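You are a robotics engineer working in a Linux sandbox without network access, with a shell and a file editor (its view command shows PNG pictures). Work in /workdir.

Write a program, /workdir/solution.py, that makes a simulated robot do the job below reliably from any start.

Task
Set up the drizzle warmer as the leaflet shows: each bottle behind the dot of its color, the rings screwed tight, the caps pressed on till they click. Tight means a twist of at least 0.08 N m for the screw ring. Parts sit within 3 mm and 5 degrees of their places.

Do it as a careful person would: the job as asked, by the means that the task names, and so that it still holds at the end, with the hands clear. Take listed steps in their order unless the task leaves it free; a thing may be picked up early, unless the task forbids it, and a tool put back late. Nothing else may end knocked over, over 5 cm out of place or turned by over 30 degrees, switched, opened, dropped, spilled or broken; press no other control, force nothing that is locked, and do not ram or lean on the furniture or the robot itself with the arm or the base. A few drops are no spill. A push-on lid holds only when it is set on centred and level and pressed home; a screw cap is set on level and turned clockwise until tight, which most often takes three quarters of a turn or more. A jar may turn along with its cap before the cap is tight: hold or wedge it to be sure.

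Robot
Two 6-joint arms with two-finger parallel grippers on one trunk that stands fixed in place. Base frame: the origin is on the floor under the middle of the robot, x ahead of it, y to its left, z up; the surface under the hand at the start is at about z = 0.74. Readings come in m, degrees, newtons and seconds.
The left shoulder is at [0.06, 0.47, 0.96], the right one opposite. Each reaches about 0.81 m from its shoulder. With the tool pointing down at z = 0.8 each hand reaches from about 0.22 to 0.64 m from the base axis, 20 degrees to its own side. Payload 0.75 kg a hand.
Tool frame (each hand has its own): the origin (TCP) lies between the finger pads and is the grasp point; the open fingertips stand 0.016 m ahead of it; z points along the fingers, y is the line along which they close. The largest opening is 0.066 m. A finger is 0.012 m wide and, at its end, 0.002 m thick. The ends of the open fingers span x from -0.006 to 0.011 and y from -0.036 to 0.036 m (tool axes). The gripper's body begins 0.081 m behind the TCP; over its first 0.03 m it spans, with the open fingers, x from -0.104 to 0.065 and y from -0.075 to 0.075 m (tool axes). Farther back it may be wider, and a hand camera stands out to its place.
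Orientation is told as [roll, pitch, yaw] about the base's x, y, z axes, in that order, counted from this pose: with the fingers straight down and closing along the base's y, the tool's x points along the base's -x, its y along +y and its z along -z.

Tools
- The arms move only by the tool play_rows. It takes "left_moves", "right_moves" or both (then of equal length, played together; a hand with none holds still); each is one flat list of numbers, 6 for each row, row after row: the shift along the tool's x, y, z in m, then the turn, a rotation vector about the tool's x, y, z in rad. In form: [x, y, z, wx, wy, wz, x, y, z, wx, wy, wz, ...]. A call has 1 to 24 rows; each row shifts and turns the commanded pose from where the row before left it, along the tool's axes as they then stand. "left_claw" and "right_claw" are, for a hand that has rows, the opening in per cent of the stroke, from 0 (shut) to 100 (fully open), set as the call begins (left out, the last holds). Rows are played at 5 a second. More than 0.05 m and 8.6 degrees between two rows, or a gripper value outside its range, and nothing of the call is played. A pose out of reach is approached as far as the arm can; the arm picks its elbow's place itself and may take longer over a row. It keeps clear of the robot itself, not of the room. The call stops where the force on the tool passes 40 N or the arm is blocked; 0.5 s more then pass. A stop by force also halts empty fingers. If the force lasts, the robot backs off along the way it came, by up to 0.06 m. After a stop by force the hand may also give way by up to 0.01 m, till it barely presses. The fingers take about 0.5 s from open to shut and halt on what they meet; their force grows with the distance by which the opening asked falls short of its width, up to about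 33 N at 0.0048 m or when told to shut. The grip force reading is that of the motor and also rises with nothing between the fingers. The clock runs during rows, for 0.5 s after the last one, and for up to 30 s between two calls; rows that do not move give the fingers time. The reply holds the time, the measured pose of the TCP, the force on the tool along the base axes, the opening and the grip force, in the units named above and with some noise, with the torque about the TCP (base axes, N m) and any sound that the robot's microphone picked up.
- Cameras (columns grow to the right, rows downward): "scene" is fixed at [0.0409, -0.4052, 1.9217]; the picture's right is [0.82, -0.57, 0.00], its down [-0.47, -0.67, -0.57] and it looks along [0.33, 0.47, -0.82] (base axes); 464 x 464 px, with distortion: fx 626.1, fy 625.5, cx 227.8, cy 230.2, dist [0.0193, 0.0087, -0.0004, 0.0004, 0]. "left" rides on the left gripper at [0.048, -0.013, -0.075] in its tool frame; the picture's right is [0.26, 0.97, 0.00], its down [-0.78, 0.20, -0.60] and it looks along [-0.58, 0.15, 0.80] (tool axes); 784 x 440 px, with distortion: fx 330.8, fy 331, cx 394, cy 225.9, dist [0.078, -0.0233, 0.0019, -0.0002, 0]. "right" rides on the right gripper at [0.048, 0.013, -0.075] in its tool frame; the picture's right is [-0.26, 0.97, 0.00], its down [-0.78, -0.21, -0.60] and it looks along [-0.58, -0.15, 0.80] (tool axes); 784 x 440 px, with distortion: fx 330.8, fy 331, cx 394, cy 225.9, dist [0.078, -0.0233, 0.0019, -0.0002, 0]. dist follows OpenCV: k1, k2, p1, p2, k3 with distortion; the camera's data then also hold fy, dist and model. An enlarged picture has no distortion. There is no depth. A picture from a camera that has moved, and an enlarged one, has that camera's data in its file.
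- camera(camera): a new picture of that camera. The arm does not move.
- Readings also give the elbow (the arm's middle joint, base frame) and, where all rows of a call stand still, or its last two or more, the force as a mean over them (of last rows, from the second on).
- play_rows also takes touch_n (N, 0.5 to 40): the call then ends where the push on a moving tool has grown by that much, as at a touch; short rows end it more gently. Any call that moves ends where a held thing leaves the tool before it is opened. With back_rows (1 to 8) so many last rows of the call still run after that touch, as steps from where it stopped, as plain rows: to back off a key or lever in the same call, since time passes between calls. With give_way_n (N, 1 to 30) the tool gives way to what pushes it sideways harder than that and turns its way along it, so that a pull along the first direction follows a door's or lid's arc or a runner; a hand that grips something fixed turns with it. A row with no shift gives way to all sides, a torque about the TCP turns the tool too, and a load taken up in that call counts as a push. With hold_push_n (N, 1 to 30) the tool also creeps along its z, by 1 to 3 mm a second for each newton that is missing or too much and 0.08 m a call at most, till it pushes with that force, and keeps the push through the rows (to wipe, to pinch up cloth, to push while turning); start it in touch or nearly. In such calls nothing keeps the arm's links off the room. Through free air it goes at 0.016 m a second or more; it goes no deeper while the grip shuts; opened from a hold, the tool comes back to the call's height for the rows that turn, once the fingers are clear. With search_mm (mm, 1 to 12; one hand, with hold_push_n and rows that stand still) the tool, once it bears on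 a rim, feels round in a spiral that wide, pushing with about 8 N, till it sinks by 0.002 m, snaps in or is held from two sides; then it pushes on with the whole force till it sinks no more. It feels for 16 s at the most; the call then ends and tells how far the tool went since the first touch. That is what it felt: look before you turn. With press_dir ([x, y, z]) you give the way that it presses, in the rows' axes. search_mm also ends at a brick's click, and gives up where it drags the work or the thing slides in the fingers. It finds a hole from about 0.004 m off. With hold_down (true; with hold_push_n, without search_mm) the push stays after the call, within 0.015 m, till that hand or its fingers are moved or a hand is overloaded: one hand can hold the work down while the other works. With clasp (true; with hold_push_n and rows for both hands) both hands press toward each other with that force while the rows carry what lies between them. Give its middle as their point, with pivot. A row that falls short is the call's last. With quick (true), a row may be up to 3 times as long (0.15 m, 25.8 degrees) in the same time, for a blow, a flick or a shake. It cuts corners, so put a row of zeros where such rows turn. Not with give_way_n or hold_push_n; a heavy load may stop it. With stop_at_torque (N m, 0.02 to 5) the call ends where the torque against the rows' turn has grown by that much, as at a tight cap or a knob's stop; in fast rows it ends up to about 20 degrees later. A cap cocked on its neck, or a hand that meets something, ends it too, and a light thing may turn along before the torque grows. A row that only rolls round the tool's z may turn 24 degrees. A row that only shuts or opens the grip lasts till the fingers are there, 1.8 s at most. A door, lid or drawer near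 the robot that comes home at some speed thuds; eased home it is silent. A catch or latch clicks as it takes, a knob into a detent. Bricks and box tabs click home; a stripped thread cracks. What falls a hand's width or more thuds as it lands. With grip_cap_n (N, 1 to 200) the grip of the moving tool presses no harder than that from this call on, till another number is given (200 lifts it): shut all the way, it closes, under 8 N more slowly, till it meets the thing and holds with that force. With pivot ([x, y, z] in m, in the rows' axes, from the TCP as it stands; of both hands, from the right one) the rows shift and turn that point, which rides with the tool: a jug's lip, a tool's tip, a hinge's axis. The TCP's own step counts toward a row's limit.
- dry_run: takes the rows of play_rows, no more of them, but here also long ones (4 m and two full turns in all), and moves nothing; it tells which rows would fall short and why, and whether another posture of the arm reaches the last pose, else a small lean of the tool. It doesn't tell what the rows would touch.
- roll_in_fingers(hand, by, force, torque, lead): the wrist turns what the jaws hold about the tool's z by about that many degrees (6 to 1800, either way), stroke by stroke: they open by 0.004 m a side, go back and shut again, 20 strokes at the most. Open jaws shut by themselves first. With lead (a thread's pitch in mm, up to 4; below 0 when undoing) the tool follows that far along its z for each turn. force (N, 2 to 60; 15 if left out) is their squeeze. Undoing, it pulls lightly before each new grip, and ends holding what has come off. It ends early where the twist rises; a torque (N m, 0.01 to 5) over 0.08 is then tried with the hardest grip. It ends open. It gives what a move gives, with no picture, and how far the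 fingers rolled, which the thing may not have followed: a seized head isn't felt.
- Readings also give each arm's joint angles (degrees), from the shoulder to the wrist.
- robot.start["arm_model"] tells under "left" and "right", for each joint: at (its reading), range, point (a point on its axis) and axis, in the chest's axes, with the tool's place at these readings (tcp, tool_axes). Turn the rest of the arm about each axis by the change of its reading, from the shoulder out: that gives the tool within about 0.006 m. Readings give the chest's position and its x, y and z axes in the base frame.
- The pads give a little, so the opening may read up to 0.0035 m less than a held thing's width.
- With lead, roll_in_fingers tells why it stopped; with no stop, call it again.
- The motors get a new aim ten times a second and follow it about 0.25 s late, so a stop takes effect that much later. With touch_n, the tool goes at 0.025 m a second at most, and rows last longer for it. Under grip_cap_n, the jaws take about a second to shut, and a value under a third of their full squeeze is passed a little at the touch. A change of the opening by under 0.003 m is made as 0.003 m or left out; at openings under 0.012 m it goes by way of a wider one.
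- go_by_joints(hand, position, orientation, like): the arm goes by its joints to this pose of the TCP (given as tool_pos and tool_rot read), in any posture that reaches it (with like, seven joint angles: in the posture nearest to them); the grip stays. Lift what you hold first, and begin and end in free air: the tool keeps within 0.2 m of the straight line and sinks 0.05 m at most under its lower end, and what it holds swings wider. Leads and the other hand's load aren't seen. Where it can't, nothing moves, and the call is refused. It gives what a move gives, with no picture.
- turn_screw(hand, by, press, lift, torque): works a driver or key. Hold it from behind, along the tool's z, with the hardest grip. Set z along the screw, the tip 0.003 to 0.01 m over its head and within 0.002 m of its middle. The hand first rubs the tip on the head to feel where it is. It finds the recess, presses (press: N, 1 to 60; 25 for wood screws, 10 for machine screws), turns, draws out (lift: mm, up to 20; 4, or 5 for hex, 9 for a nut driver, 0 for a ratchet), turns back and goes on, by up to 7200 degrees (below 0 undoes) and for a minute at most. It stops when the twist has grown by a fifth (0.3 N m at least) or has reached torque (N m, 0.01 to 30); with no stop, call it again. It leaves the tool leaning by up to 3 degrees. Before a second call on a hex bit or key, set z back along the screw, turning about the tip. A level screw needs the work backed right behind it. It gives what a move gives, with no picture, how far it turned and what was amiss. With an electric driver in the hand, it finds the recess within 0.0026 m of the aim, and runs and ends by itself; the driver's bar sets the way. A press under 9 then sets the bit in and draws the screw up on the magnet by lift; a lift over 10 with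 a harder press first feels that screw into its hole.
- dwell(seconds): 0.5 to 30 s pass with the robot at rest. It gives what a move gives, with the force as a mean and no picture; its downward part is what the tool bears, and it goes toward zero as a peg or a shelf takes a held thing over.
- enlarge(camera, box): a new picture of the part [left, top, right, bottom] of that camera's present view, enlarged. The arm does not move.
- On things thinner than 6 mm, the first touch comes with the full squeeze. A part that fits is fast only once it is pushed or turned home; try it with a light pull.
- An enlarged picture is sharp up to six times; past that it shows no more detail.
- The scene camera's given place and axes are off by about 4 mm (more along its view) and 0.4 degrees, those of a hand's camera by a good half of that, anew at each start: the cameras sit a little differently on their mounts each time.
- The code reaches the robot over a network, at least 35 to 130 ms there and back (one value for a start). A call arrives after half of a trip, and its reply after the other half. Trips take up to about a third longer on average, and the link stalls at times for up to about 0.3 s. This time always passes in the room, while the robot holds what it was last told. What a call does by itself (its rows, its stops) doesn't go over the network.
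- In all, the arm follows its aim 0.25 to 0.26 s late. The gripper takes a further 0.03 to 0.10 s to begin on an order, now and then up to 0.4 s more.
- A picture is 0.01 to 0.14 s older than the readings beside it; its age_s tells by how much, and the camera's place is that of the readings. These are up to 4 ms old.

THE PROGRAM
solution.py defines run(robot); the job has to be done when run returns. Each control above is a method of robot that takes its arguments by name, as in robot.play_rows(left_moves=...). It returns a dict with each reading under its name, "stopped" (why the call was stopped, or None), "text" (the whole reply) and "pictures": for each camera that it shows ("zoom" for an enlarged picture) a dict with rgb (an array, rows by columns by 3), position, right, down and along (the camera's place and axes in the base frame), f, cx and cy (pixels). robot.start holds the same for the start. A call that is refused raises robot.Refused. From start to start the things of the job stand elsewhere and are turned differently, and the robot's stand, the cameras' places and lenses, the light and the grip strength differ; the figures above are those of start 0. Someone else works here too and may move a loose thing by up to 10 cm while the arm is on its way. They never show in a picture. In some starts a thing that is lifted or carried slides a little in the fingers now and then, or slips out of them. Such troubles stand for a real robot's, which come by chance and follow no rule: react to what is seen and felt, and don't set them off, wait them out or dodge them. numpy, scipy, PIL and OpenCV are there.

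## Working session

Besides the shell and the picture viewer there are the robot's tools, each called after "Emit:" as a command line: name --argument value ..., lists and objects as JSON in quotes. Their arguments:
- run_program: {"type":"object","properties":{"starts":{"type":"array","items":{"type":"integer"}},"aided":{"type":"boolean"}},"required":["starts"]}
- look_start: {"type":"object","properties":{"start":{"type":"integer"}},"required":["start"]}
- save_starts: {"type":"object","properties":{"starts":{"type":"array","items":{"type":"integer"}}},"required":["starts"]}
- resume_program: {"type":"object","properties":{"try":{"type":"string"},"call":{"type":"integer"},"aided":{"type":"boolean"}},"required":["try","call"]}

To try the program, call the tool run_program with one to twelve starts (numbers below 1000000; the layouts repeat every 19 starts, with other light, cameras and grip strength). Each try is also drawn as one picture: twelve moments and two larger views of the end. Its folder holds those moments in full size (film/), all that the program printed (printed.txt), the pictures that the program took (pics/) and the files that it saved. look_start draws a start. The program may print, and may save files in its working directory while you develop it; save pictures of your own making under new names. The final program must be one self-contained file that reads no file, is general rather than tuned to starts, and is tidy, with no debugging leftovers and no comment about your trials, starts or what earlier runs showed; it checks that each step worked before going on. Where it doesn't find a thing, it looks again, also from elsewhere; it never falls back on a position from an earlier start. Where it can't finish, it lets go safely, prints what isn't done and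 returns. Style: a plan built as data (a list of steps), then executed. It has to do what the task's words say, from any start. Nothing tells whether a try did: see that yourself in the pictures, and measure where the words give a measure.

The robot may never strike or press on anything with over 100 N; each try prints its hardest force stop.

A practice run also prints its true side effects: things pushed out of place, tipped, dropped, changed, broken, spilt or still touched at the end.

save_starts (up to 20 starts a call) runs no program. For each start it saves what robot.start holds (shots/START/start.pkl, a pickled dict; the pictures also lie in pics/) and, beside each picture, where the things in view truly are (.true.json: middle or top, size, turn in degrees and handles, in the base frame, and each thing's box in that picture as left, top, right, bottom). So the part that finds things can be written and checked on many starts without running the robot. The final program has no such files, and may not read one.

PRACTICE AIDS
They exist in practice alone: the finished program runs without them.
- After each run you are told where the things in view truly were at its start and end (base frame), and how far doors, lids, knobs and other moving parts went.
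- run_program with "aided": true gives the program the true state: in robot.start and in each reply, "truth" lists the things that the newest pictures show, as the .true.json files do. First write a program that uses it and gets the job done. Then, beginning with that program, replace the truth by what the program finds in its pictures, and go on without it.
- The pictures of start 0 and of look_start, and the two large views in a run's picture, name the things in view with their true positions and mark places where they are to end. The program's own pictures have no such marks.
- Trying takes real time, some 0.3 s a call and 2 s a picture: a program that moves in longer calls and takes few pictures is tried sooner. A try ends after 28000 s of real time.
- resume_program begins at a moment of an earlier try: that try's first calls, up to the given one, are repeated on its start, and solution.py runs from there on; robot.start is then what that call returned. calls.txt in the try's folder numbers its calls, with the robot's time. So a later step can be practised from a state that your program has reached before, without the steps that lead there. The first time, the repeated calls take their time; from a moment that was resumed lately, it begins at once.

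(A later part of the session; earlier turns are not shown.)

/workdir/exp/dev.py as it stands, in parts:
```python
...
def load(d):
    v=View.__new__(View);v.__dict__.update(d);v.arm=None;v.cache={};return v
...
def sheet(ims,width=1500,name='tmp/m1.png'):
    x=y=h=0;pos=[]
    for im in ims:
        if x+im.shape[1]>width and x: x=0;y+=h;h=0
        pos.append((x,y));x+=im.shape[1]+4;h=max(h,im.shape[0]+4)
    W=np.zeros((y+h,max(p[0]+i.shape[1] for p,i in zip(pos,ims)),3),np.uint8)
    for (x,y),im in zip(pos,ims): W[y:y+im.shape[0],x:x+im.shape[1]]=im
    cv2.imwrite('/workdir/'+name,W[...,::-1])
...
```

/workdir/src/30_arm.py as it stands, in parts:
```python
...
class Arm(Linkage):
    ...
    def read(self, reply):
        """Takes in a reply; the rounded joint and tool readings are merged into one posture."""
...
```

View /workdir/tmp/m1.png

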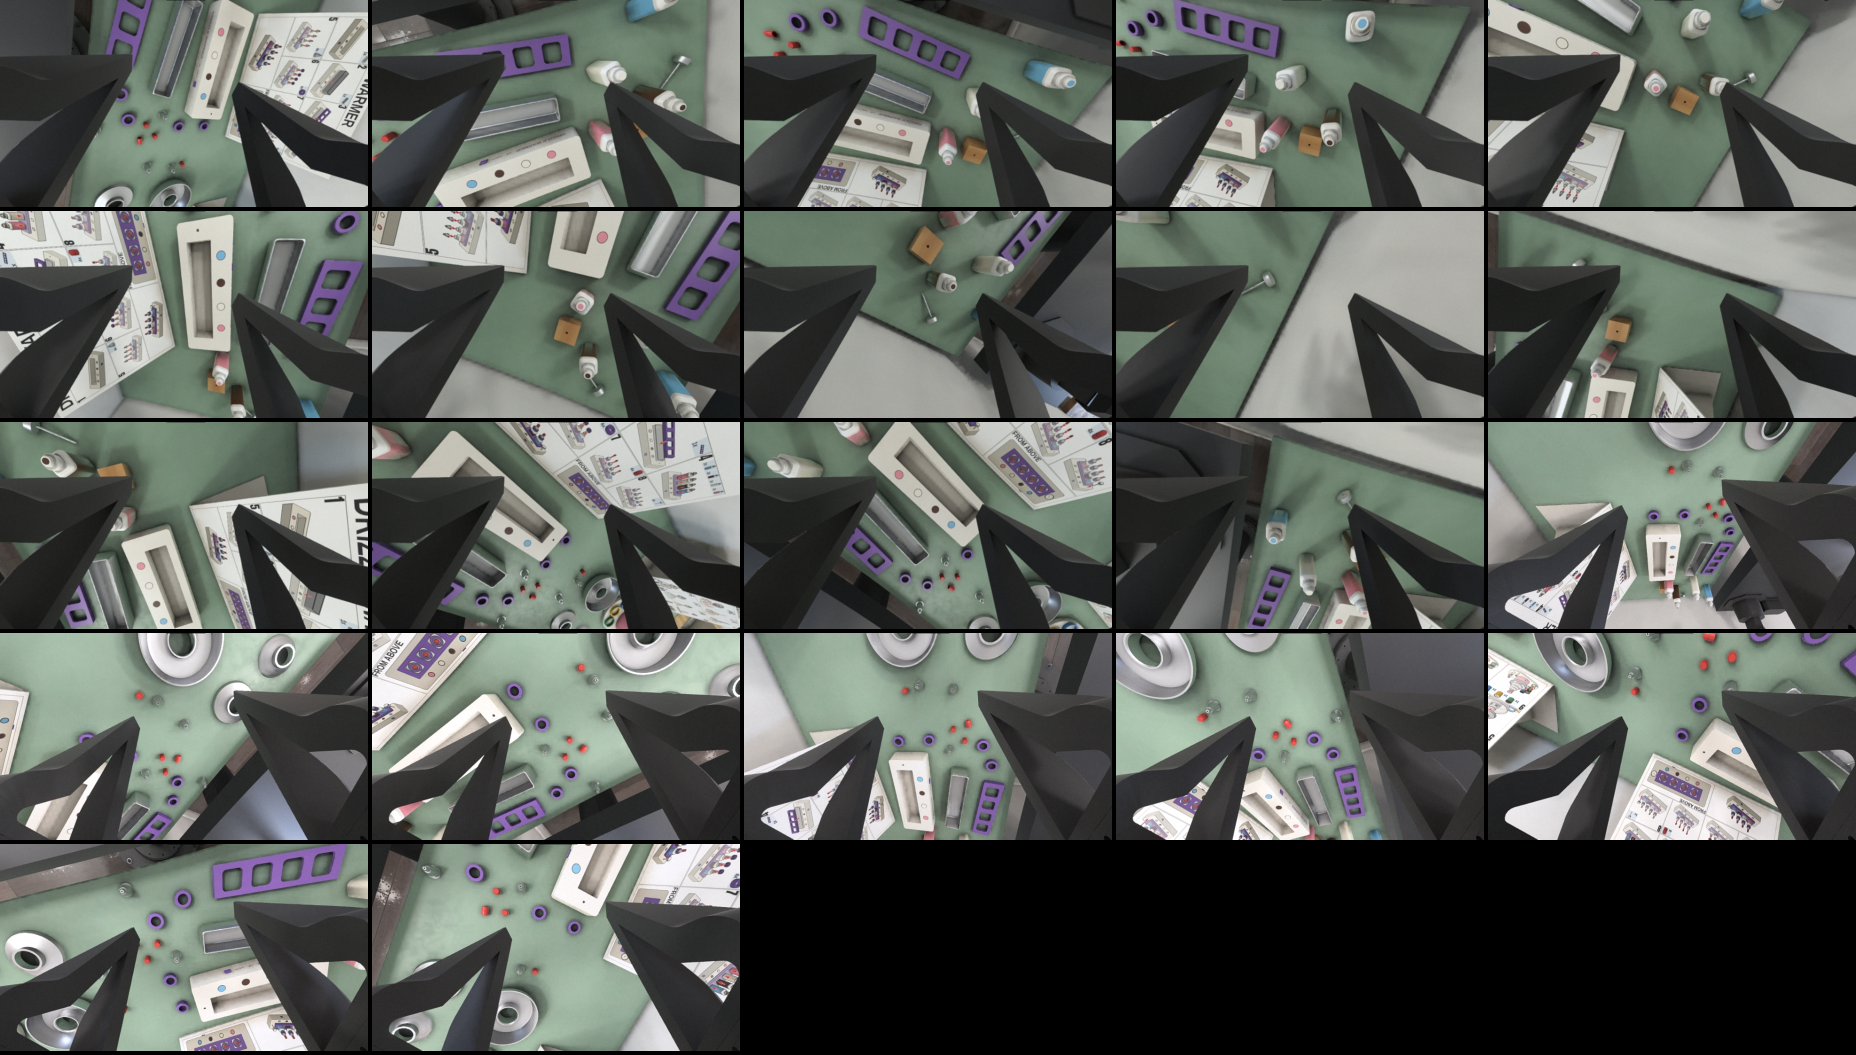

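Emit:
run_program --starts '[2,3,4,5,6,7,8,9,10,11,12,13]' --aided true

```text
start 2: the program ran to its end; ended at 45 s after 47 calls; force stops 0; side effects: none; picture: runs/029_start2/film.png
truly, at the start (base frame, m): drizzle warmer middle [0.611, 0.173, 0.765], turned -103.0 degrees; warmer liner middle [0.474, 0.207, 0.763], turned -93.0 degrees; warmer cover middle [0.361, 0.216, 0.746], turned -84.0 degrees; pink candy bottle middle [0.512, 0.404, 0.795], turned -82.0 degrees; piping nozzle middle [0.544, -0.175, 0.756], turned 97.0 degrees; white candy bottle middle [0.416, 0.409, 0.795], turned -77.0 degrees; piping nozzle middle [0.329, -0.038, 0.756], turned 142.0 degrees; chocolate bottle middle [0.457, 0.471, 0.795], turned -85.0 degrees; piping nozzle middle [0.443, 0.052, 0.756], turned -176.0 degrees; blue candy bottle middle [0.338, 0.392, 0.795], turned -88.0 degrees; piping nozzle middle [0.652, -0.077, 0.756], turned -81.0 degrees; candy thermometer middle [0.43, 0.535, 0.749], turned -72.0 degrees; screw ring middle [0.357, 0.022, 0.747], turned -79.0 degrees; tip cap middle [0.486, -0.209, 0.749], turned -74.0 degrees; screw ring middle [0.414, -0.035, 0.747], turned -79.0 degrees; tip cap middle [0.448, -0.17, 0.749], turned -90.0 degrees
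truly, at the end (base frame, m): drizzle warmer middle [0.611, 0.173, 0.765], turned -103.0 degrees; warmer liner middle [0.474, 0.207, 0.763], turned -93.0 degrees; warmer cover middle [0.361, 0.216, 0.746], turned -84.0 degrees; pink candy bottle middle [0.512, 0.404, 0.795], turned -82.0 degrees; piping nozzle middle [0.544, -0.175, 0.756], turned 97.0 degrees; white candy bottle middle [0.416, 0.409, 0.795], turned -77.0 degrees; piping nozzle middle [0.329, -0.038, 0.756], turned 142.0 degrees; chocolate bottle middle [0.457, 0.471, 0.795], turned -85.0 degrees; piping nozzle middle [0.443, 0.052, 0.756], turned -176.0 degrees; blue candy bottle middle [0.338, 0.392, 0.795], turned -88.0 degrees; piping nozzle middle [0.652, -0.077, 0.756], turned -81.0 degrees; candy thermometer middle [0.43, 0.535, 0.749], turned -72.0 degrees; screw ring middle [0.357, 0.022, 0.747], turned -79.0 degrees; screw ring middle [0.414, -0.035, 0.747], turned -79.0 degrees; tip cap middle [0.448, -0.17, 0.749], turned -90.0 degrees; screw ring middle [0.47, -0.028, 0.747], turned -113.0 degrees
45.0 []

start 3: the program ran to its end; ended at 45 s after 47 calls; force stops 0; side effects: none; picture: runs/029_start3/film.png
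truly, at the start (base frame, m): drizzle warmer middle [0.504, 0.161, 0.765], turned -87.0 degrees; warmer liner middle [0.34, 0.18, 0.763], turned -90.0 degrees; warmer cover middle [0.258, 0.206, 0.746], turned -89.0 degrees; pink candy bottle middle [0.363, 0.337, 0.795], turned -97.0 degrees; piping nozzle middle [0.623, -0.107, 0.756], turned -135.0 degrees; white candy bottle middle [0.369, 0.402, 0.795], turned -102.0 degrees; piping nozzle middle [0.556, -0.161, 0.756], turned 92.0 degrees; chocolate bottle middle [0.265, 0.396, 0.795], turned -123.0 degrees; piping nozzle middle [0.264, -0.194, 0.756], turned 126.0 degrees; blue candy bottle middle [0.288, 0.514, 0.795], turned -74.0 degrees; piping nozzle middle [0.308, 0.019, 0.756], turned -26.0 degrees; candy thermometer middle [0.498, 0.51, 0.749], turned 143.0 degrees; screw ring middle [0.266, -0.106, 0.747], turned -88.0 degrees; tip cap middle [0.36, -0.108, 0.749], turned -81.0 degrees; screw ring middle [0.315, -0.045, 0.747], turned -79.0 degrees; tip cap middle [0.461, -0.049, 0.749], turned -82.0 degrees
truly, at the end (base frame, m): drizzle warmer middle [0.504, 0.161, 0.765], turned -87.0 degrees; warmer liner middle [0.34, 0.18, 0.763], turned -90.0 degrees; warmer cover middle [0.258, 0.206, 0.746], turned -89.0 degrees; pink candy bottle middle [0.363, 0.337, 0.795], turned -97.0 degrees; piping nozzle middle [0.623, -0.107, 0.756], turned -135.0 degrees; white candy bottle middle [0.369, 0.402, 0.795], turned -102.0 degrees; piping nozzle middle [0.556, -0.161, 0.756], turned 92.0 degrees; chocolate bottle middle [0.265, 0.396, 0.795], turned -123.0 degrees; piping nozzle middle [0.264, -0.194, 0.756], turned 126.0 degrees; blue candy bottle middle [0.288, 0.514, 0.795], turned -74.0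 degrees; piping nozzle middle [0.308, 0.019, 0.756], turned -26.0 degrees; candy thermometer middle [0.498, 0.51, 0.749], turned 143.0 degrees; screw ring middle [0.266, -0.106, 0.747], turned -88.0 degrees; tip cap middle [0.36, -0.108, 0.749], turned -81.0 degrees; screw ring middle [0.315, -0.045, 0.747], turned -79.0 degrees; tip cap middle [0.461, -0.049, 0.749], turned -82.0 degrees
45.4 []

start 4: the program ran to its end; ended at 43 s after 47 calls; force stops 0; side effects: none; picture: runs/029_start4/film.png
truly, at the start (base frame, m): drizzle warmer middle [0.513, 0.25, 0.765], turned -78.0 degrees; warmer liner middle [0.362, 0.186, 0.763], turned 96.0 degrees; warmer cover middle [0.279, 0.254, 0.746], turned -89.0 degrees; pink candy bottle middle [0.384, 0.441, 0.795], turned -68.0 degrees; piping nozzle middle [0.494, 0.019, 0.756], turned 176.0 degrees; white candy bottle middle [0.32, 0.439, 0.795], turned -69.0 degrees; piping nozzle middle [0.588, -0.019, 0.756], turned 173.0 degrees; chocolate bottle middle [0.46, 0.575, 0.795], turned -88.0 degrees; piping nozzle middle [0.316, 0.037, 0.756], turned -47.0 degrees; blue candy bottle middle [0.407, 0.516, 0.795], turned -87.0 degrees; piping nozzle middle [0.238, 0.038, 0.756], turned 89.0 degrees; candy thermometer middle [0.53, 0.552, 0.749], turned 168.0 degrees; screw ring middle [0.258, -0.054, 0.747], turned -83.0 degrees; tip cap middle [0.297, -0.115, 0.749], turned -54.0 degrees; screw ring middle [0.338, -0.047, 0.747], turned 27.0 degrees; tip cap middle [0.366, 0.038, 0.747], turned 119.0 degrees
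truly, at the end (base frame, m): drizzle warmer middle [0.513, 0.25, 0.765], turned -78.0 degrees; warmer liner middle [0.362, 0.186, 0.763], turned 96.0 degrees; warmer cover middle [0.279, 0.254, 0.746], turned -89.0 degrees; pink candy bottle middle [0.384, 0.441, 0.795], turned -68.0 degrees; piping nozzle middle [0.494, 0.019, 0.756], turned 176.0 degrees; white candy bottle middle [0.32, 0.439, 0.795], turned -69.0 degrees; piping nozzle middle [0.588, -0.019, 0.756], turned 173.0 degrees; chocolate bottle middle [0.46, 0.575, 0.795], turned -88.0 degrees; piping nozzle middle [0.316, 0.037, 0.756], turned -47.0 degrees; blue candy bottle middle [0.407, 0.516, 0.795], turned -87.0 degrees; piping nozzle middle [0.238, 0.038, 0.756], turned 89.0 degrees; candy thermometer middle [0.53, 0.552, 0.749], turned 168.0 degrees; screw ring middle [0.258, -0.054, 0.747], turned -83.0 degrees; tip cap middle [0.297, -0.115, 0.749], turned -54.0 degrees; screw ring middle [0.338, -0.047, 0.747], turned 27.0 degrees; tip cap middle [0.366, 0.038, 0.747], turned 119.0 degrees
43.2 []

start 5: the program ran to its end; ended at 42 s after 47 calls; force stops 0; side effects: none; picture: runs/029_start5/film.png
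truly, at the start (base frame, m): drizzle warmer middle [0.487, 0.26, 0.765], turned -92.0 degrees; warmer liner middle [0.367, 0.147, 0.763], turned -95.0 degrees; warmer cover middle [0.266, 0.261, 0.746], turned 82.0 degrees; pink candy bottle middle [0.378, 0.404, 0.795], turned -94.0 degrees; piping nozzle middle [0.239, -0.107, 0.756], turned 166.0 degrees; white candy bottle middle [0.28, 0.46, 0.795], turned -88.0 degrees; piping nozzle middle [0.291, 0.018, 0.756], turned 103.0 degrees; chocolate bottle middle [0.432, 0.557, 0.795], turned 120.0 degrees; piping nozzle middle [0.522, 0.054, 0.756], turned -11.0 degrees; blue candy bottle middle [0.407, 0.469, 0.795], turned -74.0 degrees; piping nozzle middle [0.383, -0.148, 0.756], turned -151.0 degrees; candy thermometer middle [0.275, 0.6, 0.749], turned 44.0 degrees; screw ring middle [0.259, 0.078, 0.747], turned -65.0 degrees; tip cap middle [0.243, -0.066, 0.749], turned -86.0 degrees; screw ring middle [0.3, -0.047, 0.747], turned -62.0 degrees; tip cap middle [0.437, -0.167, 0.749], turned -112.0 degrees
truly, at the end (base frame, m): drizzle warmer middle [0.487, 0.26, 0.765], turned -92.0 degrees; warmer liner middle [0.367, 0.147, 0.763], turned -95.0 degrees; warmer cover middle [0.266, 0.261, 0.746], turned 82.0 degrees; pink candy bottle middle [0.378, 0.404, 0.795], turned -94.0 degrees; piping nozzle middle [0.239, -0.107, 0.756], turned 166.0 degrees; white candy bottle middle [0.28, 0.46, 0.795], turned -88.0 degrees; piping nozzle middle [0.291, 0.018, 0.756], turned 103.0 degrees; chocolate bottle middle [0.432, 0.557, 0.795], turned 120.0 degrees; piping nozzle middle [0.522, 0.054, 0.756], turned -11.0 degrees; blue candy bottle middle [0.407, 0.469, 0.795], turned -74.0 degrees; piping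 nozzle middle [0.383, -0.148, 0.756], turned -151.0 degrees; candy thermometer middle [0.275, 0.6, 0.749], turned 44.0 degrees; screw ring middle [0.259, 0.078, 0.747], turned -65.0 degrees; tip cap middle [0.243, -0.066, 0.749], turned -86.0 degrees; screw ring middle [0.3, -0.047, 0.747], turned -62.0 degrees; tip cap middle [0.437, -0.167, 0.749], turned -112.0 degrees
42.2 []

start 6: the program ran to its end; ended at 42 s after 47 calls; force stops 0; side effects: none; picture: runs/029_start6/film.png
truly, at the start (base frame, m): drizzle warmer middle [0.521, 0.226, 0.765], turned -93.0 degrees; warmer liner middle [0.415, 0.23, 0.763], turned -90.0 degrees; warmer cover middle [0.319, 0.217, 0.746], turned -92.0 degrees; pink candy bottle middle [0.337, 0.404, 0.795], turned -102.0 degrees; piping nozzle middle [0.449, 0.026, 0.756], turned 151.0 degrees; white candy bottle middle [0.336, 0.462, 0.795], turned 14.0 degrees; piping nozzle middle [0.461, -0.154, 0.756], turned 93.0 degrees; chocolate bottle middle [0.428, 0.475, 0.795], turned -98.0 degrees; piping nozzle middle [0.364, -0.151, 0.756], turned -75.0 degrees; blue candy bottle middle [0.397, 0.595, 0.795], turned -112.0 degrees; piping nozzle middle [0.637, 0.192, 0.756], turned -171.0 degrees; candy thermometer middle [0.555, 0.583, 0.749], turned 98.0 degrees; screw ring middle [0.326, 0.053, 0.747], turned -78.0 degrees; tip cap middle [0.354, -0.081, 0.749], turned -89.0 degrees; screw ring middle [0.388, 0.042, 0.747], turned -95.0 degrees; tip cap middle [0.38, -0.041, 0.749], turned -93.0 degrees
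truly, at the end (base frame, m): drizzle warmer middle [0.521, 0.226, 0.765], turned -93.0 degrees; warmer liner middle [0.415, 0.23, 0.763], turned -90.0 degrees; warmer cover middle [0.319, 0.217, 0.746], turned -92.0 degrees; pink candy bottle middle [0.337, 0.404, 0.795], turned -102.0 degrees; piping nozzle middle [0.449, 0.026, 0.756], turned 151.0 degrees; white candy bottle middle [0.336, 0.462, 0.795], turned 14.0 degrees; piping nozzle middle [0.461, -0.154, 0.756], turned 93.0 degrees; chocolate bottle middle [0.428, 0.475, 0.795], turned -98.0 degrees; piping nozzle middle [0.364, -0.151, 0.756], turned -75.0 degrees; blue candy bottle middle [0.397, 0.595, 0.795], turned -112.0 degrees; piping nozzle middle [0.637, 0.192, 0.756], turned -171.0 degrees; candy thermometer middle [0.555, 0.583, 0.749], turned 98.0 degrees; screw ring middle [0.326, 0.053, 0.747], turned -78.0 degrees; tip cap middle [0.354, -0.081, 0.749], turned -89.0 degrees; screw ring middle [0.388, 0.042, 0.747], turned -95.0 degrees; tip cap middle [0.38, -0.041, 0.749], turned -93.0 degrees
41.6 []

start 7: the program ran to its end; ended at 46 s after 47 calls; force stops 0; side effects: none; picture: runs/029_start7/film.png
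truly, at the start (base frame, m): drizzle warmer middle [0.54, 0.228, 0.765], turned -93.0 degrees; warmer liner middle [0.42, 0.244, 0.763], turned -88.0 degrees; warmer cover middle [0.345, 0.2, 0.746], turned -91.0 degrees; pink candy bottle middle [0.431, 0.395, 0.795], turned -81.0 degrees; piping nozzle middle [0.377, -0.007, 0.756], turned -100.0 degrees; white candy bottle middle [0.336, 0.379, 0.795], turned -60.0 degrees; piping nozzle middle [0.371, 0.044, 0.756], turned 75.0 degrees; chocolate bottle middle [0.414, 0.488, 0.795], turned 103.0 degrees; piping nozzle middle [0.634, -0.168, 0.756], turned 123.0 degrees; blue candy bottle middle [0.327, 0.443, 0.795], turned -73.0 degrees; piping nozzle middle [0.524, -0.03, 0.756], turned 15.0 degrees; screw ring middle [0.332, -0.093, 0.747], turned -75.0 degrees; tip cap middle [0.35, -0.186, 0.747], turned -54.0 degrees; tip cap middle [0.515, -0.089, 0.747], turned -96.0 degrees; screw ring middle [0.443, -0.101, 0.747], turned -67.0 degrees; tip cap middle [0.587, -0.097, 0.749], turned -81.0 degrees
truly, at the end (base frame, m): drizzle warmer middle [0.54, 0.228, 0.765], turned -93.0 degrees; warmer liner middle [0.42, 0.244, 0.763], turned -88.0 degrees; warmer cover middle [0.345, 0.2, 0.746], turned -91.0 degrees; pink candy bottle middle [0.431, 0.395, 0.795], turned -81.0 degrees; piping nozzle middle [0.377, -0.007, 0.756], turned -100.0 degrees; white candy bottle middle [0.336, 0.379, 0.795], turned -60.0 degrees; piping nozzle middle [0.371, 0.044, 0.756], turned 75.0 degrees; chocolate bottle middle [0.414, 0.488, 0.795], turned 103.0 degrees; piping nozzle middle [0.634, -0.168, 0.756], turned 123.0 degrees; blue candy bottle middle [0.327, 0.443, 0.795], turned -73.0 degrees; piping nozzle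 middle [0.524, -0.03, 0.756], turned 15.0 degrees; candy thermometer middle [0.521, 0.508, 0.749], turned -53.0 degrees; screw ring middle [0.332, -0.093, 0.747], turned -75.0 degrees; tip cap middle [0.35, -0.186, 0.747], turned -54.0 degrees; screw ring middle [0.463, 0.017, 0.747], turned -115.0 degrees; tip cap middle [0.515, -0.089, 0.747], turned -96.0 degrees
45.6 []

start 8: the program ran to its end; ended at 44 s after 47 calls; force stops 0; side effects: none; picture: runs/029_start8/film.png
truly, at the start (base frame, m): drizzle warmer middle [0.508, 0.318, 0.765], turned -95.0 degrees; warmer liner middle [0.375, 0.33, 0.763], turned -85.0 degrees; warmer cover middle [0.264, 0.279, 0.746], turned -89.0 degrees; pink candy bottle middle [0.377, 0.487, 0.795], turned -80.0 degrees; piping nozzle middle [0.557, -0.104, 0.756], turned 69.0 degrees; white candy bottle middle [0.266, 0.456, 0.795], turned -109.0 degrees; piping nozzle middle [0.224, -0.003, 0.756], turned 29.0 degrees; chocolate bottle middle [0.487, 0.594, 0.795], turned -85.0 degrees; piping nozzle middle [0.479, 0.099, 0.756], turned -25.0 degrees; blue candy bottle middle [0.383, 0.63, 0.795], turned -111.0 degrees; piping nozzle middle [0.291, -0.1, 0.756], turned 84.0 degrees; candy thermometer middle [0.276, 0.62, 0.749], turned 122.0 degrees; screw ring middle [0.387, 0.075, 0.747], turned -87.0 degrees; tip cap middle [0.312, -0.032, 0.749], turned -53.0 degrees; screw ring middle [0.29, 0.028, 0.747], turned -95.0 degrees; tip cap middle [0.247, 0.065, 0.749], turned -120.0 degrees
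truly, at the end (base frame, m): drizzle warmer middle [0.508, 0.318, 0.765], turned -95.0 degrees; warmer liner middle [0.375, 0.33, 0.763], turned -85.0 degrees; warmer cover middle [0.264, 0.279, 0.746], turned -89.0 degrees; pink candy bottle middle [0.377, 0.487, 0.795], turned -80.0 degrees; piping nozzle middle [0.557, -0.104, 0.756], turned 69.0 degrees; white candy bottle middle [0.266, 0.456, 0.795], turned -109.0 degrees; piping nozzle middle [0.224, -0.003, 0.756], turned 29.0 degrees; chocolate bottle middle [0.487, 0.594, 0.795], turned -85.0 degrees; piping nozzle middle [0.479, 0.099, 0.756], turned -25.0 degrees; blue candy bottle middle [0.383, 0.63, 0.795], turned -111.0 degrees; piping nozzle middle [0.291, -0.1, 0.756], turned 84.0 degrees; candy thermometer middle [0.276, 0.62, 0.749], turned 122.0 degrees; screw ring middle [0.387, 0.075, 0.747], turned -87.0 degrees; tip cap middle [0.312, -0.032, 0.749], turned -53.0 degrees; screw ring middle [0.29, 0.028, 0.747], turned -95.0 degrees; tip cap middle [0.247, 0.065, 0.749], turned -120.0 degrees
43.9 []

start 9: the program ran to its end; ended at 42 s after 47 calls; force stops 0; side effects: none; picture: runs/029_start9/film.png
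truly, at the start (base frame, m): drizzle warmer middle [0.484, 0.18, 0.765], turned -90.0 degrees; warmer liner middle [0.367, 0.212, 0.763], turned -86.0 degrees; warmer cover middle [0.268, 0.123, 0.746], turned -82.0 degrees; pink candy bottle middle [0.377, 0.392, 0.795], turned -57.0 degrees; piping nozzle middle [0.41, -0.013, 0.756], turned -67.0 degrees; white candy bottle middle [0.272, 0.381, 0.795], turned -73.0 degrees; piping nozzle middle [0.563, -0.152, 0.756], turned -102.0 degrees; chocolate bottle middle [0.464, 0.508, 0.795], turned -90.0 degrees; piping nozzle middle [0.235, -0.112, 0.756], turned -177.0 degrees; blue candy bottle middle [0.334, 0.499, 0.795], turned -56.0 degrees; piping nozzle middle [0.234, -0.186, 0.756], turned 100.0 degrees; candy thermometer middle [0.579, 0.326, 0.749], turned 132.0 degrees; screw ring middle [0.287, -0.039, 0.747], turned -18.0 degrees; tip cap middle [0.334, -0.034, 0.749], turned -117.0 degrees; screw ring middle [0.346, -0.083, 0.747], turned -95.0 degrees; tip cap middle [0.378, -0.206, 0.749], turned -86.0 degrees
truly, at the end (base frame, m): drizzle warmer middle [0.484, 0.18, 0.765], turned -90.0 degrees; warmer liner middle [0.367, 0.212, 0.763], turned -86.0 degrees; warmer cover middle [0.268, 0.123, 0.746], turned -82.0 degrees; pink candy bottle middle [0.377, 0.392, 0.795], turned -57.0 degrees; piping nozzle middle [0.41, -0.013, 0.756], turned -67.0 degrees; white candy bottle middle [0.272, 0.381, 0.795], turned -73.0 degrees; piping nozzle middle [0.563, -0.152, 0.756], turned -102.0 degrees; chocolate bottle middle [0.464, 0.508, 0.795], turned -90.0 degrees; piping nozzle middle [0.235, -0.112, 0.756], turned -177.0 degrees; blue candy bottle middle [0.334, 0.499, 0.795], turned -56.0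 degrees; piping nozzle middle [0.234, -0.186, 0.756], turned 100.0 degrees; candy thermometer middle [0.579, 0.326, 0.749], turned 132.0 degrees; screw ring middle [0.287, -0.039, 0.747], turned -18.0 degrees; tip cap middle [0.334, -0.034, 0.749], turned -117.0 degrees; screw ring middle [0.346, -0.083, 0.747], turned -95.0 degrees; tip cap middle [0.378, -0.206, 0.749], turned -86.0 degrees
42.0 []

start 10: the program ran to its end; ended at 42 s after 47 calls; force stops 0; side effects: none; picture: runs/029_start10/film.png
truly, at the start (base frame, m): drizzle warmer middle [0.506, 0.204, 0.765], turned -97.0 degrees; warmer liner middle [0.385, 0.156, 0.763], turned -91.0 degrees; warmer cover middle [0.272, 0.163, 0.746], turned -96.0 degrees; pink candy bottle middle [0.394, 0.387, 0.795], turned -83.0 degrees; piping nozzle middle [0.543, 0.015, 0.756], turned -164.0 degrees; white candy bottle middle [0.385, 0.326, 0.795], turned -104.0 degrees; piping nozzle middle [0.464, -0.212, 0.756], turned -166.0 degrees; chocolate bottle middle [0.476, 0.496, 0.795], turned -85.0 degrees; piping nozzle middle [0.331, -0.027, 0.756], turned 95.0 degrees; blue candy bottle middle [0.322, 0.479, 0.795], turned 30.0 degrees; piping nozzle middle [0.395, -0.033, 0.756], turned 66.0 degrees; candy thermometer middle [0.295, 0.345, 0.749], turned 170.0 degrees; screw ring middle [0.261, -0.107, 0.747], turned -89.0 degrees; tip cap middle [0.397, -0.222, 0.749], turned -99.0 degrees; screw ring middle [0.337, -0.095, 0.747], turned -96.0 degrees; tip cap middle [0.414, -0.106, 0.749], turned -102.0 degrees
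truly, at the end (base frame, m): drizzle warmer middle [0.506, 0.204, 0.765], turned -97.0 degrees; warmer liner middle [0.385, 0.156, 0.763], turned -91.0 degrees; warmer cover middle [0.272, 0.163, 0.746], turned -96.0 degrees; pink candy bottle middle [0.394, 0.387, 0.795], turned -83.0 degrees; white candy bottle middle [0.385, 0.326, 0.795], turned -104.0 degrees; chocolate bottle middle [0.476, 0.496, 0.795], turned -85.0 degrees; blue candy bottle middle [0.322, 0.479, 0.795], turned 30.0 degrees; candy thermometer middle [0.295, 0.345, 0.749], turned 170.0 degrees; screw ring middle [0.261, -0.107, 0.747], turned -89.0 degrees; tip cap middle [0.397, -0.222, 0.749], turned -99.0 degrees; screw ring middle [0.337, -0.095, 0.747], turned -96.0 degrees; tip cap middle [0.414, -0.106, 0.749], turned -102.0 degrees; tip cap middle [0.343, -0.159, 0.749], turned -81.0 degrees; tip cap middle [0.449, -0.1, 0.749], turned -85.0 degrees; medium fountain tier middle [0.295, -0.435, 0.753], turned -90.0 degrees; large fountain tier middle [0.31, -0.3, 0.753], turned -90.0 degrees
42.3 []

start 11: the program ran to its end; ended at 42 s after 47 calls; force stops 0; side effects: none; picture: runs/029_start11/film.png
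truly, at the start (base frame, m): drizzle warmer middle [0.563, 0.254, 0.765], turned -83.0 degrees; warmer liner middle [0.432, 0.181, 0.763], turned -87.0 degrees; warmer cover middle [0.33, 0.239, 0.746], turned -90.0 degrees; pink candy bottle middle [0.399, 0.369, 0.795], turned -109.0 degrees; piping nozzle middle [0.3, 0.071, 0.756], turned -21.0 degrees; white candy bottle middle [0.313, 0.413, 0.795], turned -116.0 degrees; chocolate bottle middle [0.411, 0.529, 0.795], turned -117.0 degrees; piping nozzle middle [0.433, -0.147, 0.756], turned -127.0 degrees; blue candy bottle middle [0.457, 0.624, 0.795], turned -37.0 degrees; piping nozzle middle [0.616, -0.014, 0.756], turned 125.0 degrees; candy thermometer middle [0.333, 0.618, 0.749], turned -59.0 degrees; screw ring middle [0.426, 0.029, 0.747], turned -83.0 degrees; tip cap middle [0.464, -0.032, 0.749], turned -93.0 degrees; screw ring middle [0.293, 0.016, 0.747], turned -61.0 degrees; tip cap middle [0.339, 0.028, 0.749], turned -89.0 degrees; screw ring middle [0.4, -0.055, 0.747], turned -83.0 degrees
truly, at the end (base frame, m): drizzle warmer middle [0.563, 0.254, 0.765], turned -83.0 degrees; warmer liner middle [0.432, 0.181, 0.763], turned -87.0 degrees; warmer cover middle [0.33, 0.239, 0.746], turned -90.0 degrees; pink candy bottle middle [0.399, 0.369, 0.795], turned -109.0 degrees; piping nozzle middle [0.3, 0.071, 0.756], turned -21.0 degrees; white candy bottle middle [0.313, 0.413, 0.795], turned -116.0 degrees; piping nozzle middle [0.553, 0.054, 0.756], turned 115.0 degrees; chocolate bottle middle [0.411, 0.529, 0.795], turned -117.0 degrees; piping nozzle middle [0.433, -0.147, 0.756], turned -127.0 degrees; blue candy bottle middle [0.457, 0.624, 0.795], turned -37.0 degrees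; piping nozzle middle [0.616, -0.014, 0.756], turned 125.0 degrees; candy thermometer middle [0.333, 0.618, 0.749], turned -59.0 degrees; screw ring middle [0.426, 0.029, 0.747], turned -83.0 degrees; tip cap middle [0.464, -0.032, 0.749], turned -93.0 degrees; screw ring middle [0.293, 0.016, 0.747], turned -61.0 degrees; tip cap middle [0.339, 0.028, 0.749], turned -89.0 degrees
41.9 []

start 12: the program ran to its end; ended at 41 s after 47 calls; force stops 0; side effects: none; picture: runs/029_start12/film.png
truly, at the start (base frame, m): drizzle warmer middle [0.506, 0.176, 0.765], turned -85.0 degrees; warmer liner middle [0.384, 0.228, 0.763], turned -88.0 degrees; warmer cover middle [0.274, 0.233, 0.746], turned -101.0 degrees; pink candy bottle middle [0.405, 0.393, 0.795], turned -97.0 degrees; piping nozzle middle [0.273, -0.017, 0.756], turned 143.0 degrees; white candy bottle middle [0.331, 0.41, 0.795], turned -64.0 degrees; piping nozzle middle [0.331, -0.187, 0.756], turned 177.0 degrees; chocolate bottle middle [0.45, 0.503, 0.795], turned -112.0 degrees; piping nozzle middle [0.386, -0.177, 0.756], turned -88.0 degrees; blue candy bottle middle [0.389, 0.484, 0.795], turned 82.0 degrees; piping nozzle middle [0.512, -0.032, 0.756], turned 88.0 degrees; candy thermometer middle [0.564, 0.515, 0.749], turned 83.0 degrees; screw ring middle [0.269, -0.106, 0.747], turned -97.0 degrees; tip cap middle [0.315, -0.125, 0.749], turned -59.0 degrees; screw ring middle [0.395, 0.017, 0.747], turned -61.0 degrees; tip cap middle [0.357, -0.092, 0.747], turned 63.0 degrees
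truly, at the end (base frame, m): drizzle warmer middle [0.506, 0.176, 0.765], turned -85.0 degrees; warmer liner middle [0.384, 0.228, 0.763], turned -88.0 degrees; warmer cover middle [0.274, 0.233, 0.746], turned -101.0 degrees; pink candy bottle middle [0.405, 0.393, 0.795], turned -97.0 degrees; piping nozzle middle [0.273, -0.017, 0.756], turned 143.0 degrees; white candy bottle middle [0.331, 0.41, 0.795], turned -64.0 degrees; piping nozzle middle [0.331, -0.187, 0.756], turned 177.0 degrees; chocolate bottle middle [0.45, 0.503, 0.795], turned -112.0 degrees; piping nozzle middle [0.386, -0.177, 0.756], turned -88.0 degrees; blue candy bottle middle [0.389, 0.484, 0.795], turned 82.0 degrees; piping nozzle middle [0.512, -0.032, 0.756], turned 88.0 degrees; candy thermometer middle [0.564, 0.515, 0.749], turned 83.0 degrees; screw ring middle [0.269, -0.106, 0.747], turned -97.0 degrees; tip cap middle [0.315, -0.125, 0.749], turned -59.0 degrees; screw ring middle [0.395, 0.017, 0.747], turned -61.0 degrees; tip cap middle [0.357, -0.092, 0.747], turned 63.0 degrees
41.3 []

start 13: the program ran to its end; ended at 44 s after 47 calls; force stops 1, the hardest at 54 N; side effects: none; picture: runs/029_start13/film.png
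truly, at the start (base frame, m): drizzle warmer middle [0.569, 0.2, 0.765], turned -92.0 degrees; warmer liner middle [0.465, 0.18, 0.763], turned -90.0 degrees; warmer cover middle [0.384, 0.17, 0.746], turned -92.0 degrees; pink candy bottle middle [0.462, 0.403, 0.795], turned 103.0 degrees; piping nozzle middle [0.391, -0.042, 0.756], turned 44.0 degrees; white candy bottle middle [0.415, 0.343, 0.795], turned -92.0 degrees; piping nozzle middle [0.469, -0.205, 0.756], turned 65.0 degrees; chocolate bottle middle [0.578, 0.501, 0.795], turned -114.0 degrees; piping nozzle middle [0.372, -0.213, 0.756], turned -7.0 degrees; blue candy bottle middle [0.349, 0.392, 0.795], turned -53.0 degrees; piping nozzle middle [0.686, 0.148, 0.756], turned -72.0 degrees; candy thermometer middle [0.676, 0.449, 0.749], turned 91.0 degrees; screw ring middle [0.508, 0.011, 0.747], turned -79.0 degrees; tip cap middle [0.468, -0.112, 0.749], turned -125.0 degrees; screw ring middle [0.411, -0.1, 0.747], turned -85.0 degrees; tip cap middle [0.449, -0.145, 0.749], turned -97.0 degrees
truly, at the end (base frame, m): drizzle warmer middle [0.569, 0.2, 0.765], turned -92.0 degrees; warmer liner middle [0.465, 0.18, 0.763], turned -90.0 degrees; warmer cover middle [0.384, 0.17, 0.746], turned -92.0 degrees; pink candy bottle middle [0.462, 0.403, 0.795], turned 103.0 degrees; piping nozzle middle [0.391, -0.042, 0.756], turned 44.0 degrees; white candy bottle middle [0.415, 0.343, 0.795], turned -92.0 degrees; piping nozzle middle [0.469, -0.205, 0.756], turned 65.0 degrees; chocolate bottle middle [0.578, 0.501, 0.795], turned -114.0 degrees; piping nozzle middle [0.372, -0.213, 0.756], turned -7.0 degrees; blue candy bottle middle [0.349, 0.392, 0.795], turned -53.0 degrees; piping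 nozzle middle [0.686, 0.148, 0.756], turned -72.0 degrees; candy thermometer middle [0.676, 0.449, 0.749], turned 91.0 degrees; screw ring middle [0.508, 0.011, 0.747], turned -79.0 degrees; tip cap middle [0.468, -0.112, 0.749], turned -125.0 degrees; screw ring middle [0.411, -0.1, 0.747], turned -85.0 degrees; tip cap middle [0.449, -0.145, 0.749], turned -97.0 degrees
44.0 ['stopped (left hand): the force on the tool passed its limit at 54 N (the readings are from after the stop); the commanded pose is now the measured one']
```

Emit:
run_program --starts '[14,15,16,17,18]' --aided true

```text
start 14: the program ran to its end; ended at 43 s after 47 calls; force stops 0; side effects: none; picture: runs/030_start14/film.png
truly, at the start (base frame, m): drizzle warmer middle [0.471, 0.181, 0.765], turned -92.0 degrees; warmer liner middle [0.365, 0.083, 0.763], turned -88.0 degrees; warmer cover middle [0.276, 0.182, 0.746], turned -82.0 degrees; pink candy bottle middle [0.378, 0.404, 0.795], turned -99.0 degrees; piping nozzle middle [0.59, -0.204, 0.756], turned 6.0 degrees; white candy bottle middle [0.281, 0.348, 0.795], turned -88.0 degrees; piping nozzle middle [0.301, -0.001, 0.756], turned -71.0 degrees; chocolate bottle middle [0.5, 0.515, 0.795], turned -103.0 degrees; piping nozzle middle [0.573, 0.106, 0.756], turned 102.0 degrees; blue candy bottle middle [0.295, 0.493, 0.795], turned -87.0 degrees; piping nozzle middle [0.599, 0.244, 0.756], turned 168.0 degrees; screw ring middle [0.271, -0.066, 0.747], turned -71.0 degrees; tip cap middle [0.265, -0.147, 0.749], turned -128.0 degrees; screw ring middle [0.352, -0.11, 0.747], turned -121.0 degrees; tip cap middle [0.298, -0.112, 0.747], turned 1.0 degrees; screw ring middle [0.546, -0.128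, 0.747], turned -107.0 degrees
truly, at the end (base frame, m): drizzle warmer middle [0.471, 0.181, 0.765], turned -92.0 degrees; warmer liner middle [0.365, 0.083, 0.763], turned -88.0 degrees; warmer cover middle [0.276, 0.182, 0.746], turned -82.0 degrees; pink candy bottle middle [0.378, 0.404, 0.795], turned -99.0 degrees; piping nozzle middle [0.59, -0.204, 0.756], turned 6.0 degrees; white candy bottle middle [0.281, 0.348, 0.795], turned -88.0 degrees; piping nozzle middle [0.301, -0.001, 0.756], turned -71.0 degrees; chocolate bottle middle [0.5, 0.515, 0.795], turned -103.0 degrees; piping nozzle middle [0.573, 0.106, 0.756], turned 102.0 degrees; blue candy bottle middle [0.295, 0.493, 0.795], turned -87.0 degrees; piping nozzle middle [0.599, 0.244, 0.756], turned 168.0 degrees; candy thermometer middle [0.582, 0.382, 0.749], turned -173.0 degrees; screw ring middle [0.271, -0.066, 0.747], turned -71.0 degrees; tip cap middle [0.265, -0.147, 0.749], turned -128.0 degrees; screw ring middle [0.352, -0.11, 0.747], turned -121.0 degrees; tip cap middle [0.298, -0.112, 0.747], turned 1.0 degrees
42.6 []

start 15: the program ran to its end; ended at 44 s after 47 calls; force stops 1, the hardest at 67 N; side effects: none; picture: runs/030_start15/film.png
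truly, at the start (base frame, m): drizzle warmer middle [0.62, 0.199, 0.765], turned -80.0 degrees; warmer liner middle [0.477, 0.127, 0.763], turned -80.0 degrees; warmer cover middle [0.386, 0.117, 0.746], turned -90.0 degrees; pink candy bottle middle [0.494, 0.369, 0.795], turned -79.0 degrees; piping nozzle middle [0.572, -0.194, 0.756], turned 138.0 degrees; white candy bottle middle [0.342, 0.339, 0.795], turned -23.0 degrees; piping nozzle middle [0.586, -0.04, 0.756], turned -52.0 degrees; chocolate bottle middle [0.494, 0.519, 0.795], turned -119.0 degrees; piping nozzle middle [0.394, -0.032, 0.756], turned 96.0 degrees; blue candy bottle middle [0.36, 0.478, 0.795], turned -52.0 degrees; piping nozzle middle [0.363, -0.21, 0.756], turned 8.0 degrees; candy thermometer middle [0.688, 0.469, 0.749], turned 65.0 degrees; screw ring middle [0.371, -0.1, 0.747], turned -68.0 degrees; tip cap middle [0.456, -0.112, 0.749], turned -89.0 degrees; screw ring middle [0.455, -0.059, 0.747], turned -97.0 degrees; tip cap middle [0.498, -0.208, 0.749], turned -101.0 degrees
truly, at the end (base frame, m): drizzle warmer middle [0.62, 0.199, 0.765], turned -80.0 degrees; warmer liner middle [0.477, 0.127, 0.763], turned -80.0 degrees; warmer cover middle [0.386, 0.117, 0.746], turned -90.0 degrees; pink candy bottle middle [0.494, 0.369, 0.795], turned -79.0 degrees; white candy bottle middle [0.342, 0.339, 0.795], turned -23.0 degrees; chocolate bottle middle [0.494, 0.519, 0.795], turned -119.0 degrees; blue candy bottle middle [0.36, 0.478, 0.795], turned -52.0 degrees; piping nozzle middle [0.363, -0.21, 0.756], turned 8.0 degrees; candy thermometer middle [0.688, 0.469, 0.749], turned 65.0 degrees; screw ring middle [0.371, -0.1, 0.747], turned -68.0 degrees; tip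 cap middle [0.456, -0.112, 0.749], turned -89.0 degrees; screw ring middle [0.532, -0.086, 0.747], turned -65.0 degrees; medium fountain tier middle [0.395, -0.435, 0.753], turned -90.0 degrees; large fountain tier middle [0.41, -0.3, 0.753], turned -90.0 degrees; yellow snack cup middle [0.385, -0.695, 0.759], turned -90.0 degrees; thermometer stand middle [0.585, 0.43, 0.761], turned -90.0 degrees
43.7 ['stopped (left hand): the force on the tool passed its limit at 67 N (the readings are from after the stop); the commanded pose is now the measured one']

start 16: the program ran to its end; ended at 41 s after 47 calls; force stops 0; side effects: none; picture: runs/030_start16/film.png
truly, at the start (base frame, m): drizzle warmer middle [0.483, 0.28, 0.765], turned -90.0 degrees; warmer liner middle [0.369, 0.257, 0.763], turned -93.0 degrees; warmer cover middle [0.277, 0.242, 0.746], turned 95.0 degrees; pink candy bottle middle [0.357, 0.491, 0.795], turned -105.0 degrees; piping nozzle middle [0.57, 0.069, 0.756], turned 22.0 degrees; white candy bottle middle [0.256, 0.434, 0.795], turned -66.0 degrees; piping nozzle middle [0.58, 0.262, 0.756], turned -151.0 degrees; chocolate bottle middle [0.424, 0.604, 0.795], turned -87.0 degrees; piping nozzle middle [0.286, -0.089, 0.756], turned 142.0 degrees; blue candy bottle middle [0.35, 0.603, 0.795], turned -113.0 degrees; piping nozzle middle [0.617, -0.027, 0.756], turned -96.0 degrees; candy thermometer middle [0.354, 0.436, 0.749], turned 92.0 degrees; screw ring middle [0.278, 0.02, 0.747], turned -97.0 degrees; tip cap middle [0.396, -0.113, 0.749], turned -110.0 degrees; screw ring middle [0.426, 0.063, 0.747], turned -81.0 degrees; tip cap middle [0.448, -0.089, 0.747], turned -123.0 degrees
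truly, at the end (base frame, m): drizzle warmer middle [0.483, 0.28, 0.765], turned -90.0 degrees; warmer liner middle [0.369, 0.257, 0.763], turned -93.0 degrees; warmer cover middle [0.277, 0.242, 0.746], turned 95.0 degrees; pink candy bottle middle [0.357, 0.491, 0.795], turned -105.0 degrees; piping nozzle middle [0.57, 0.069, 0.756], turned 22.0 degrees; white candy bottle middle [0.256, 0.434, 0.795], turned -66.0 degrees; chocolate bottle middle [0.424, 0.604, 0.795], turned -87.0 degrees; piping nozzle middle [0.286, -0.089, 0.756], turned 142.0 degrees; blue candy bottle middle [0.35, 0.603, 0.795], turned -113.0 degrees; piping nozzle middle [0.617, -0.027, 0.756], turned -96.0 degrees; candy thermometer middle [0.354, 0.436, 0.749], turned 92.0 degrees; screw ring middle [0.278, 0.02, 0.747], turned -97.0 degrees; tip cap middle [0.396, -0.113, 0.749], turned -110.0 degrees; screw ring middle [0.426, 0.063, 0.747], turned -81.0 degrees; tip cap middle [0.448, -0.089, 0.747], turned -123.0 degrees; screw ring middle [0.405, 0.002, 0.747], turned -142.0 degrees
41.4 []

start 17: the program ran to its end; ended at 43 s after 47 calls; force stops 0; side effects: none; picture: runs/030_start17/film.png
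truly, at the start (base frame, m): drizzle warmer middle [0.483, 0.211, 0.765], turned -90.0 degrees; warmer liner middle [0.358, 0.18, 0.763], turned -90.0 degrees; warmer cover middle [0.26, 0.203, 0.746], turned 94.0 degrees; pink candy bottle middle [0.384, 0.387, 0.795], turned 141.0 degrees; piping nozzle middle [0.268, 0.041, 0.756], turned -5.0 degrees; white candy bottle middle [0.272, 0.394, 0.795], turned -75.0 degrees; piping nozzle middle [0.344, -0.034, 0.756], turned 88.0 degrees; chocolate bottle middle [0.427, 0.49, 0.795], turned -88.0 degrees; piping nozzle middle [0.45, -0.006, 0.756], turned -141.0 degrees; blue candy bottle middle [0.257, 0.482, 0.795], turned -93.0 degrees; piping nozzle middle [0.296, -0.031, 0.756], turned 3.0 degrees; candy thermometer middle [0.473, 0.562, 0.749], turned -60.0 degrees; screw ring middle [0.258, -0.086, 0.747], turned -123.0 degrees; tip cap middle [0.244, -0.155, 0.747], turned -177.0 degrees; screw ring middle [0.352, -0.104, 0.747], turned -80.0 degrees; tip cap middle [0.317, -0.158, 0.747], turned 175.0 degrees
truly, at the end (base frame, m): drizzle warmer middle [0.483, 0.211, 0.765], turned -90.0 degrees; warmer liner middle [0.358, 0.18, 0.763], turned -90.0 degrees; warmer cover middle [0.26, 0.203, 0.746], turned 94.0 degrees; pink candy bottle middle [0.384, 0.387, 0.795], turned 141.0 degrees; piping nozzle middle [0.268, 0.041, 0.756], turned -5.0 degrees; white candy bottle middle [0.272, 0.394, 0.795], turned -75.0 degrees; piping nozzle middle [0.344, -0.034, 0.756], turned 88.0 degrees; chocolate bottle middle [0.427, 0.49, 0.795], turned -88.0 degrees; piping nozzle middle [0.45, -0.006, 0.756], turned -141.0 degrees; blue candy bottle middle [0.257, 0.482, 0.795], turned -93.0 degrees; piping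 nozzle middle [0.296, -0.031, 0.756], turned 3.0 degrees; candy thermometer middle [0.473, 0.562, 0.749], turned -60.0 degrees; screw ring middle [0.258, -0.086, 0.747], turned -123.0 degrees; tip cap middle [0.244, -0.155, 0.747], turned -177.0 degrees; screw ring middle [0.352, -0.104, 0.747], turned -80.0 degrees; tip cap middle [0.317, -0.158, 0.747], turned 175.0 degrees
43.0 []

start 18: the program ran to its end; ended at 44 s after 47 calls; force stops 0; side effects: none; picture: runs/030_start18/film.png
truly, at the start (base frame, m): drizzle warmer middle [0.525, 0.219, 0.765], turned -94.0 degrees; warmer liner middle [0.404, 0.234, 0.763], turned -92.0 degrees; warmer cover middle [0.308, 0.229, 0.746], turned -88.0 degrees; pink candy bottle middle [0.447, 0.409, 0.795], turned 87.0 degrees; piping nozzle middle [0.372, 0.023, 0.756], turned -8.0 degrees; white candy bottle middle [0.377, 0.419, 0.795], turned -94.0 degrees; piping nozzle middle [0.589, -0.051, 0.756], turned -97.0 degrees; chocolate bottle middle [0.438, 0.485, 0.795], turned -98.0 degrees; piping nozzle middle [0.341, -0.153, 0.756], turned -136.0 degrees; blue candy bottle middle [0.39, 0.567, 0.795], turned -112.0 degrees; piping nozzle middle [0.43, 0.017, 0.756], turned -31.0 degrees; candy thermometer middle [0.299, 0.434, 0.749], turned -168.0 degrees; screw ring middle [0.318, 0.001, 0.747], turned -91.0 degrees; tip cap middle [0.324, -0.067, 0.749], turned -118.0 degrees; screw ring middle [0.416, -0.041, 0.747], turned -82.0 degrees; tip cap middle [0.514, -0.132, 0.749], turned -88.0 degrees
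truly, at the end (base frame, m): drizzle warmer middle [0.525, 0.219, 0.765], turned -94.0 degrees; warmer liner middle [0.404, 0.234, 0.763], turned -92.0 degrees; warmer cover middle [0.308, 0.229, 0.746], turned -88.0 degrees; pink candy bottle middle [0.447, 0.409, 0.795], turned 87.0 degrees; piping nozzle middle [0.372, 0.023, 0.756], turned -8.0 degrees; white candy bottle middle [0.377, 0.419, 0.795], turned -94.0 degrees; piping nozzle middle [0.589, -0.051, 0.756], turned -97.0 degrees; chocolate bottle middle [0.438, 0.485, 0.795], turned -98.0 degrees; piping nozzle middle [0.341, -0.153, 0.756], turned -136.0 degrees; blue candy bottle middle [0.39, 0.567, 0.795], turned -112.0 degrees; piping nozzle middle [0.43, 0.017, 0.756], turned -31.0 degrees; candy thermometer middle [0.299, 0.434, 0.749], turned -168.0 degrees; screw ring middle [0.318, 0.001, 0.747], turned -91.0 degrees; tip cap middle [0.324, -0.067, 0.749], turned -118.0 degrees; screw ring middle [0.416, -0.041, 0.747], turned -82.0 degrees; tip cap middle [0.514, -0.132, 0.749], turned -88.0 degrees
43.7 []
```

```bash
cd /workdir
cat > tmp/a.py <<'E'
exec(open('/workdir/exp/dev.py').read())
ims=[]
for f in('runs/029_start13','runs/030_start15'):
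    L=pickle.load(open(f+'/log.pkl','rb'))['log']
    for i,l in enumerate(L):
        if l['r']['stopped']: print(i,l['r']['text']);ims+=[L[k]['pic']['rgb'] for k in(i-1,i)]
sheet(ims,1600)
E
python tmp/a.py
```

```text
7 clock: 15.7
left_tool_pos: [0.529, 0.508, 1.0286]
left_tool_rot: [6.7, 19.6, 109.0]
left_wrist_force: [18.1, 4.6, 4.8]
left_wrist_torque: [-0.07, 0.21, -0.09]
left_width: 0.066
left_grasp_force: 0.1
left_joint angles: [-13.0, 25.3, 0.0, 62.9, 20.3, 96.4, 96.3]
left_elbow: [0.2371, 0.511, 1.2059]
right_tool_pos: [0.2802, -0.4699, 1.056]
right_tool_rot: [0.0, 1.0, -0.2]
right_wrist_force: [2.3, -0.7, 3.1]
right_wrist_torque: [0.01, 0.38, 0.01]
right_width: 0.066
right_grasp_force: 0.1
right_joint angles: [0.0, -25.6, 0.0, 115.7, 0.0, 91.0, 0.1]
right_elbow: [-0.0161, -0.4701, 1.2559]
chest position: [0.0, -0.0, 0.96]
chest axes: [[1.0, 0.0001, 0.0], [-0.0001, 1.0, 0.0], [0.0, 0.0, 1.0]]
stops so far: 1, the hardest at 54 N
stopped (left hand): the force on the tool passed its limit at 54 N (the readings are from after the stop); the commanded pose is now the measured one
7 clock: 15.7
left_tool_pos: [0.5285, 0.5041, 1.0282]
left_tool_rot: [6.4, 19.6, 108.7]
left_wrist_force: [18.9, 3.7, 4.6]
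left_wrist_torque: [-0.09, 0.27, -0.06]
left_width: 0.0659
left_grasp_force: 0.0
left_joint angles: [-12.6, 24.8, 0.0, 63.7, 20.3, 95.7, 96.3]
left_elbow: [0.2349, 0.5089, 1.207]
right_tool_pos: [0.2801, -0.4694, 1.056]
right_tool_rot: [0.2, 0.8, 0.2]
right_wrist_force: [0.2, -1.0, 0.2]
right_wrist_torque: [0.03, 0.27, 0.0]
right_width: 0.0659
right_grasp_force: 0.0
right_joint angles: [0.0, -25.8, 0.0, 115.8, 0.2, 90.8, -0.3]
right_elbow: [-0.0172, -0.4699, 1.2562]
chest position: [-0.0001, -0.0001, 0.96]
chest axes: [[1.0, 0.0, 0.0], [0.0, 1.0, 0.0], [0.0, 0.0, 1.0]]
stops so far: 1, the hardest at 67 N
stopped (left hand): the force on the tool passed its limit at 67 N (the readings are from after the stop); the commanded pose is now the measured one
```

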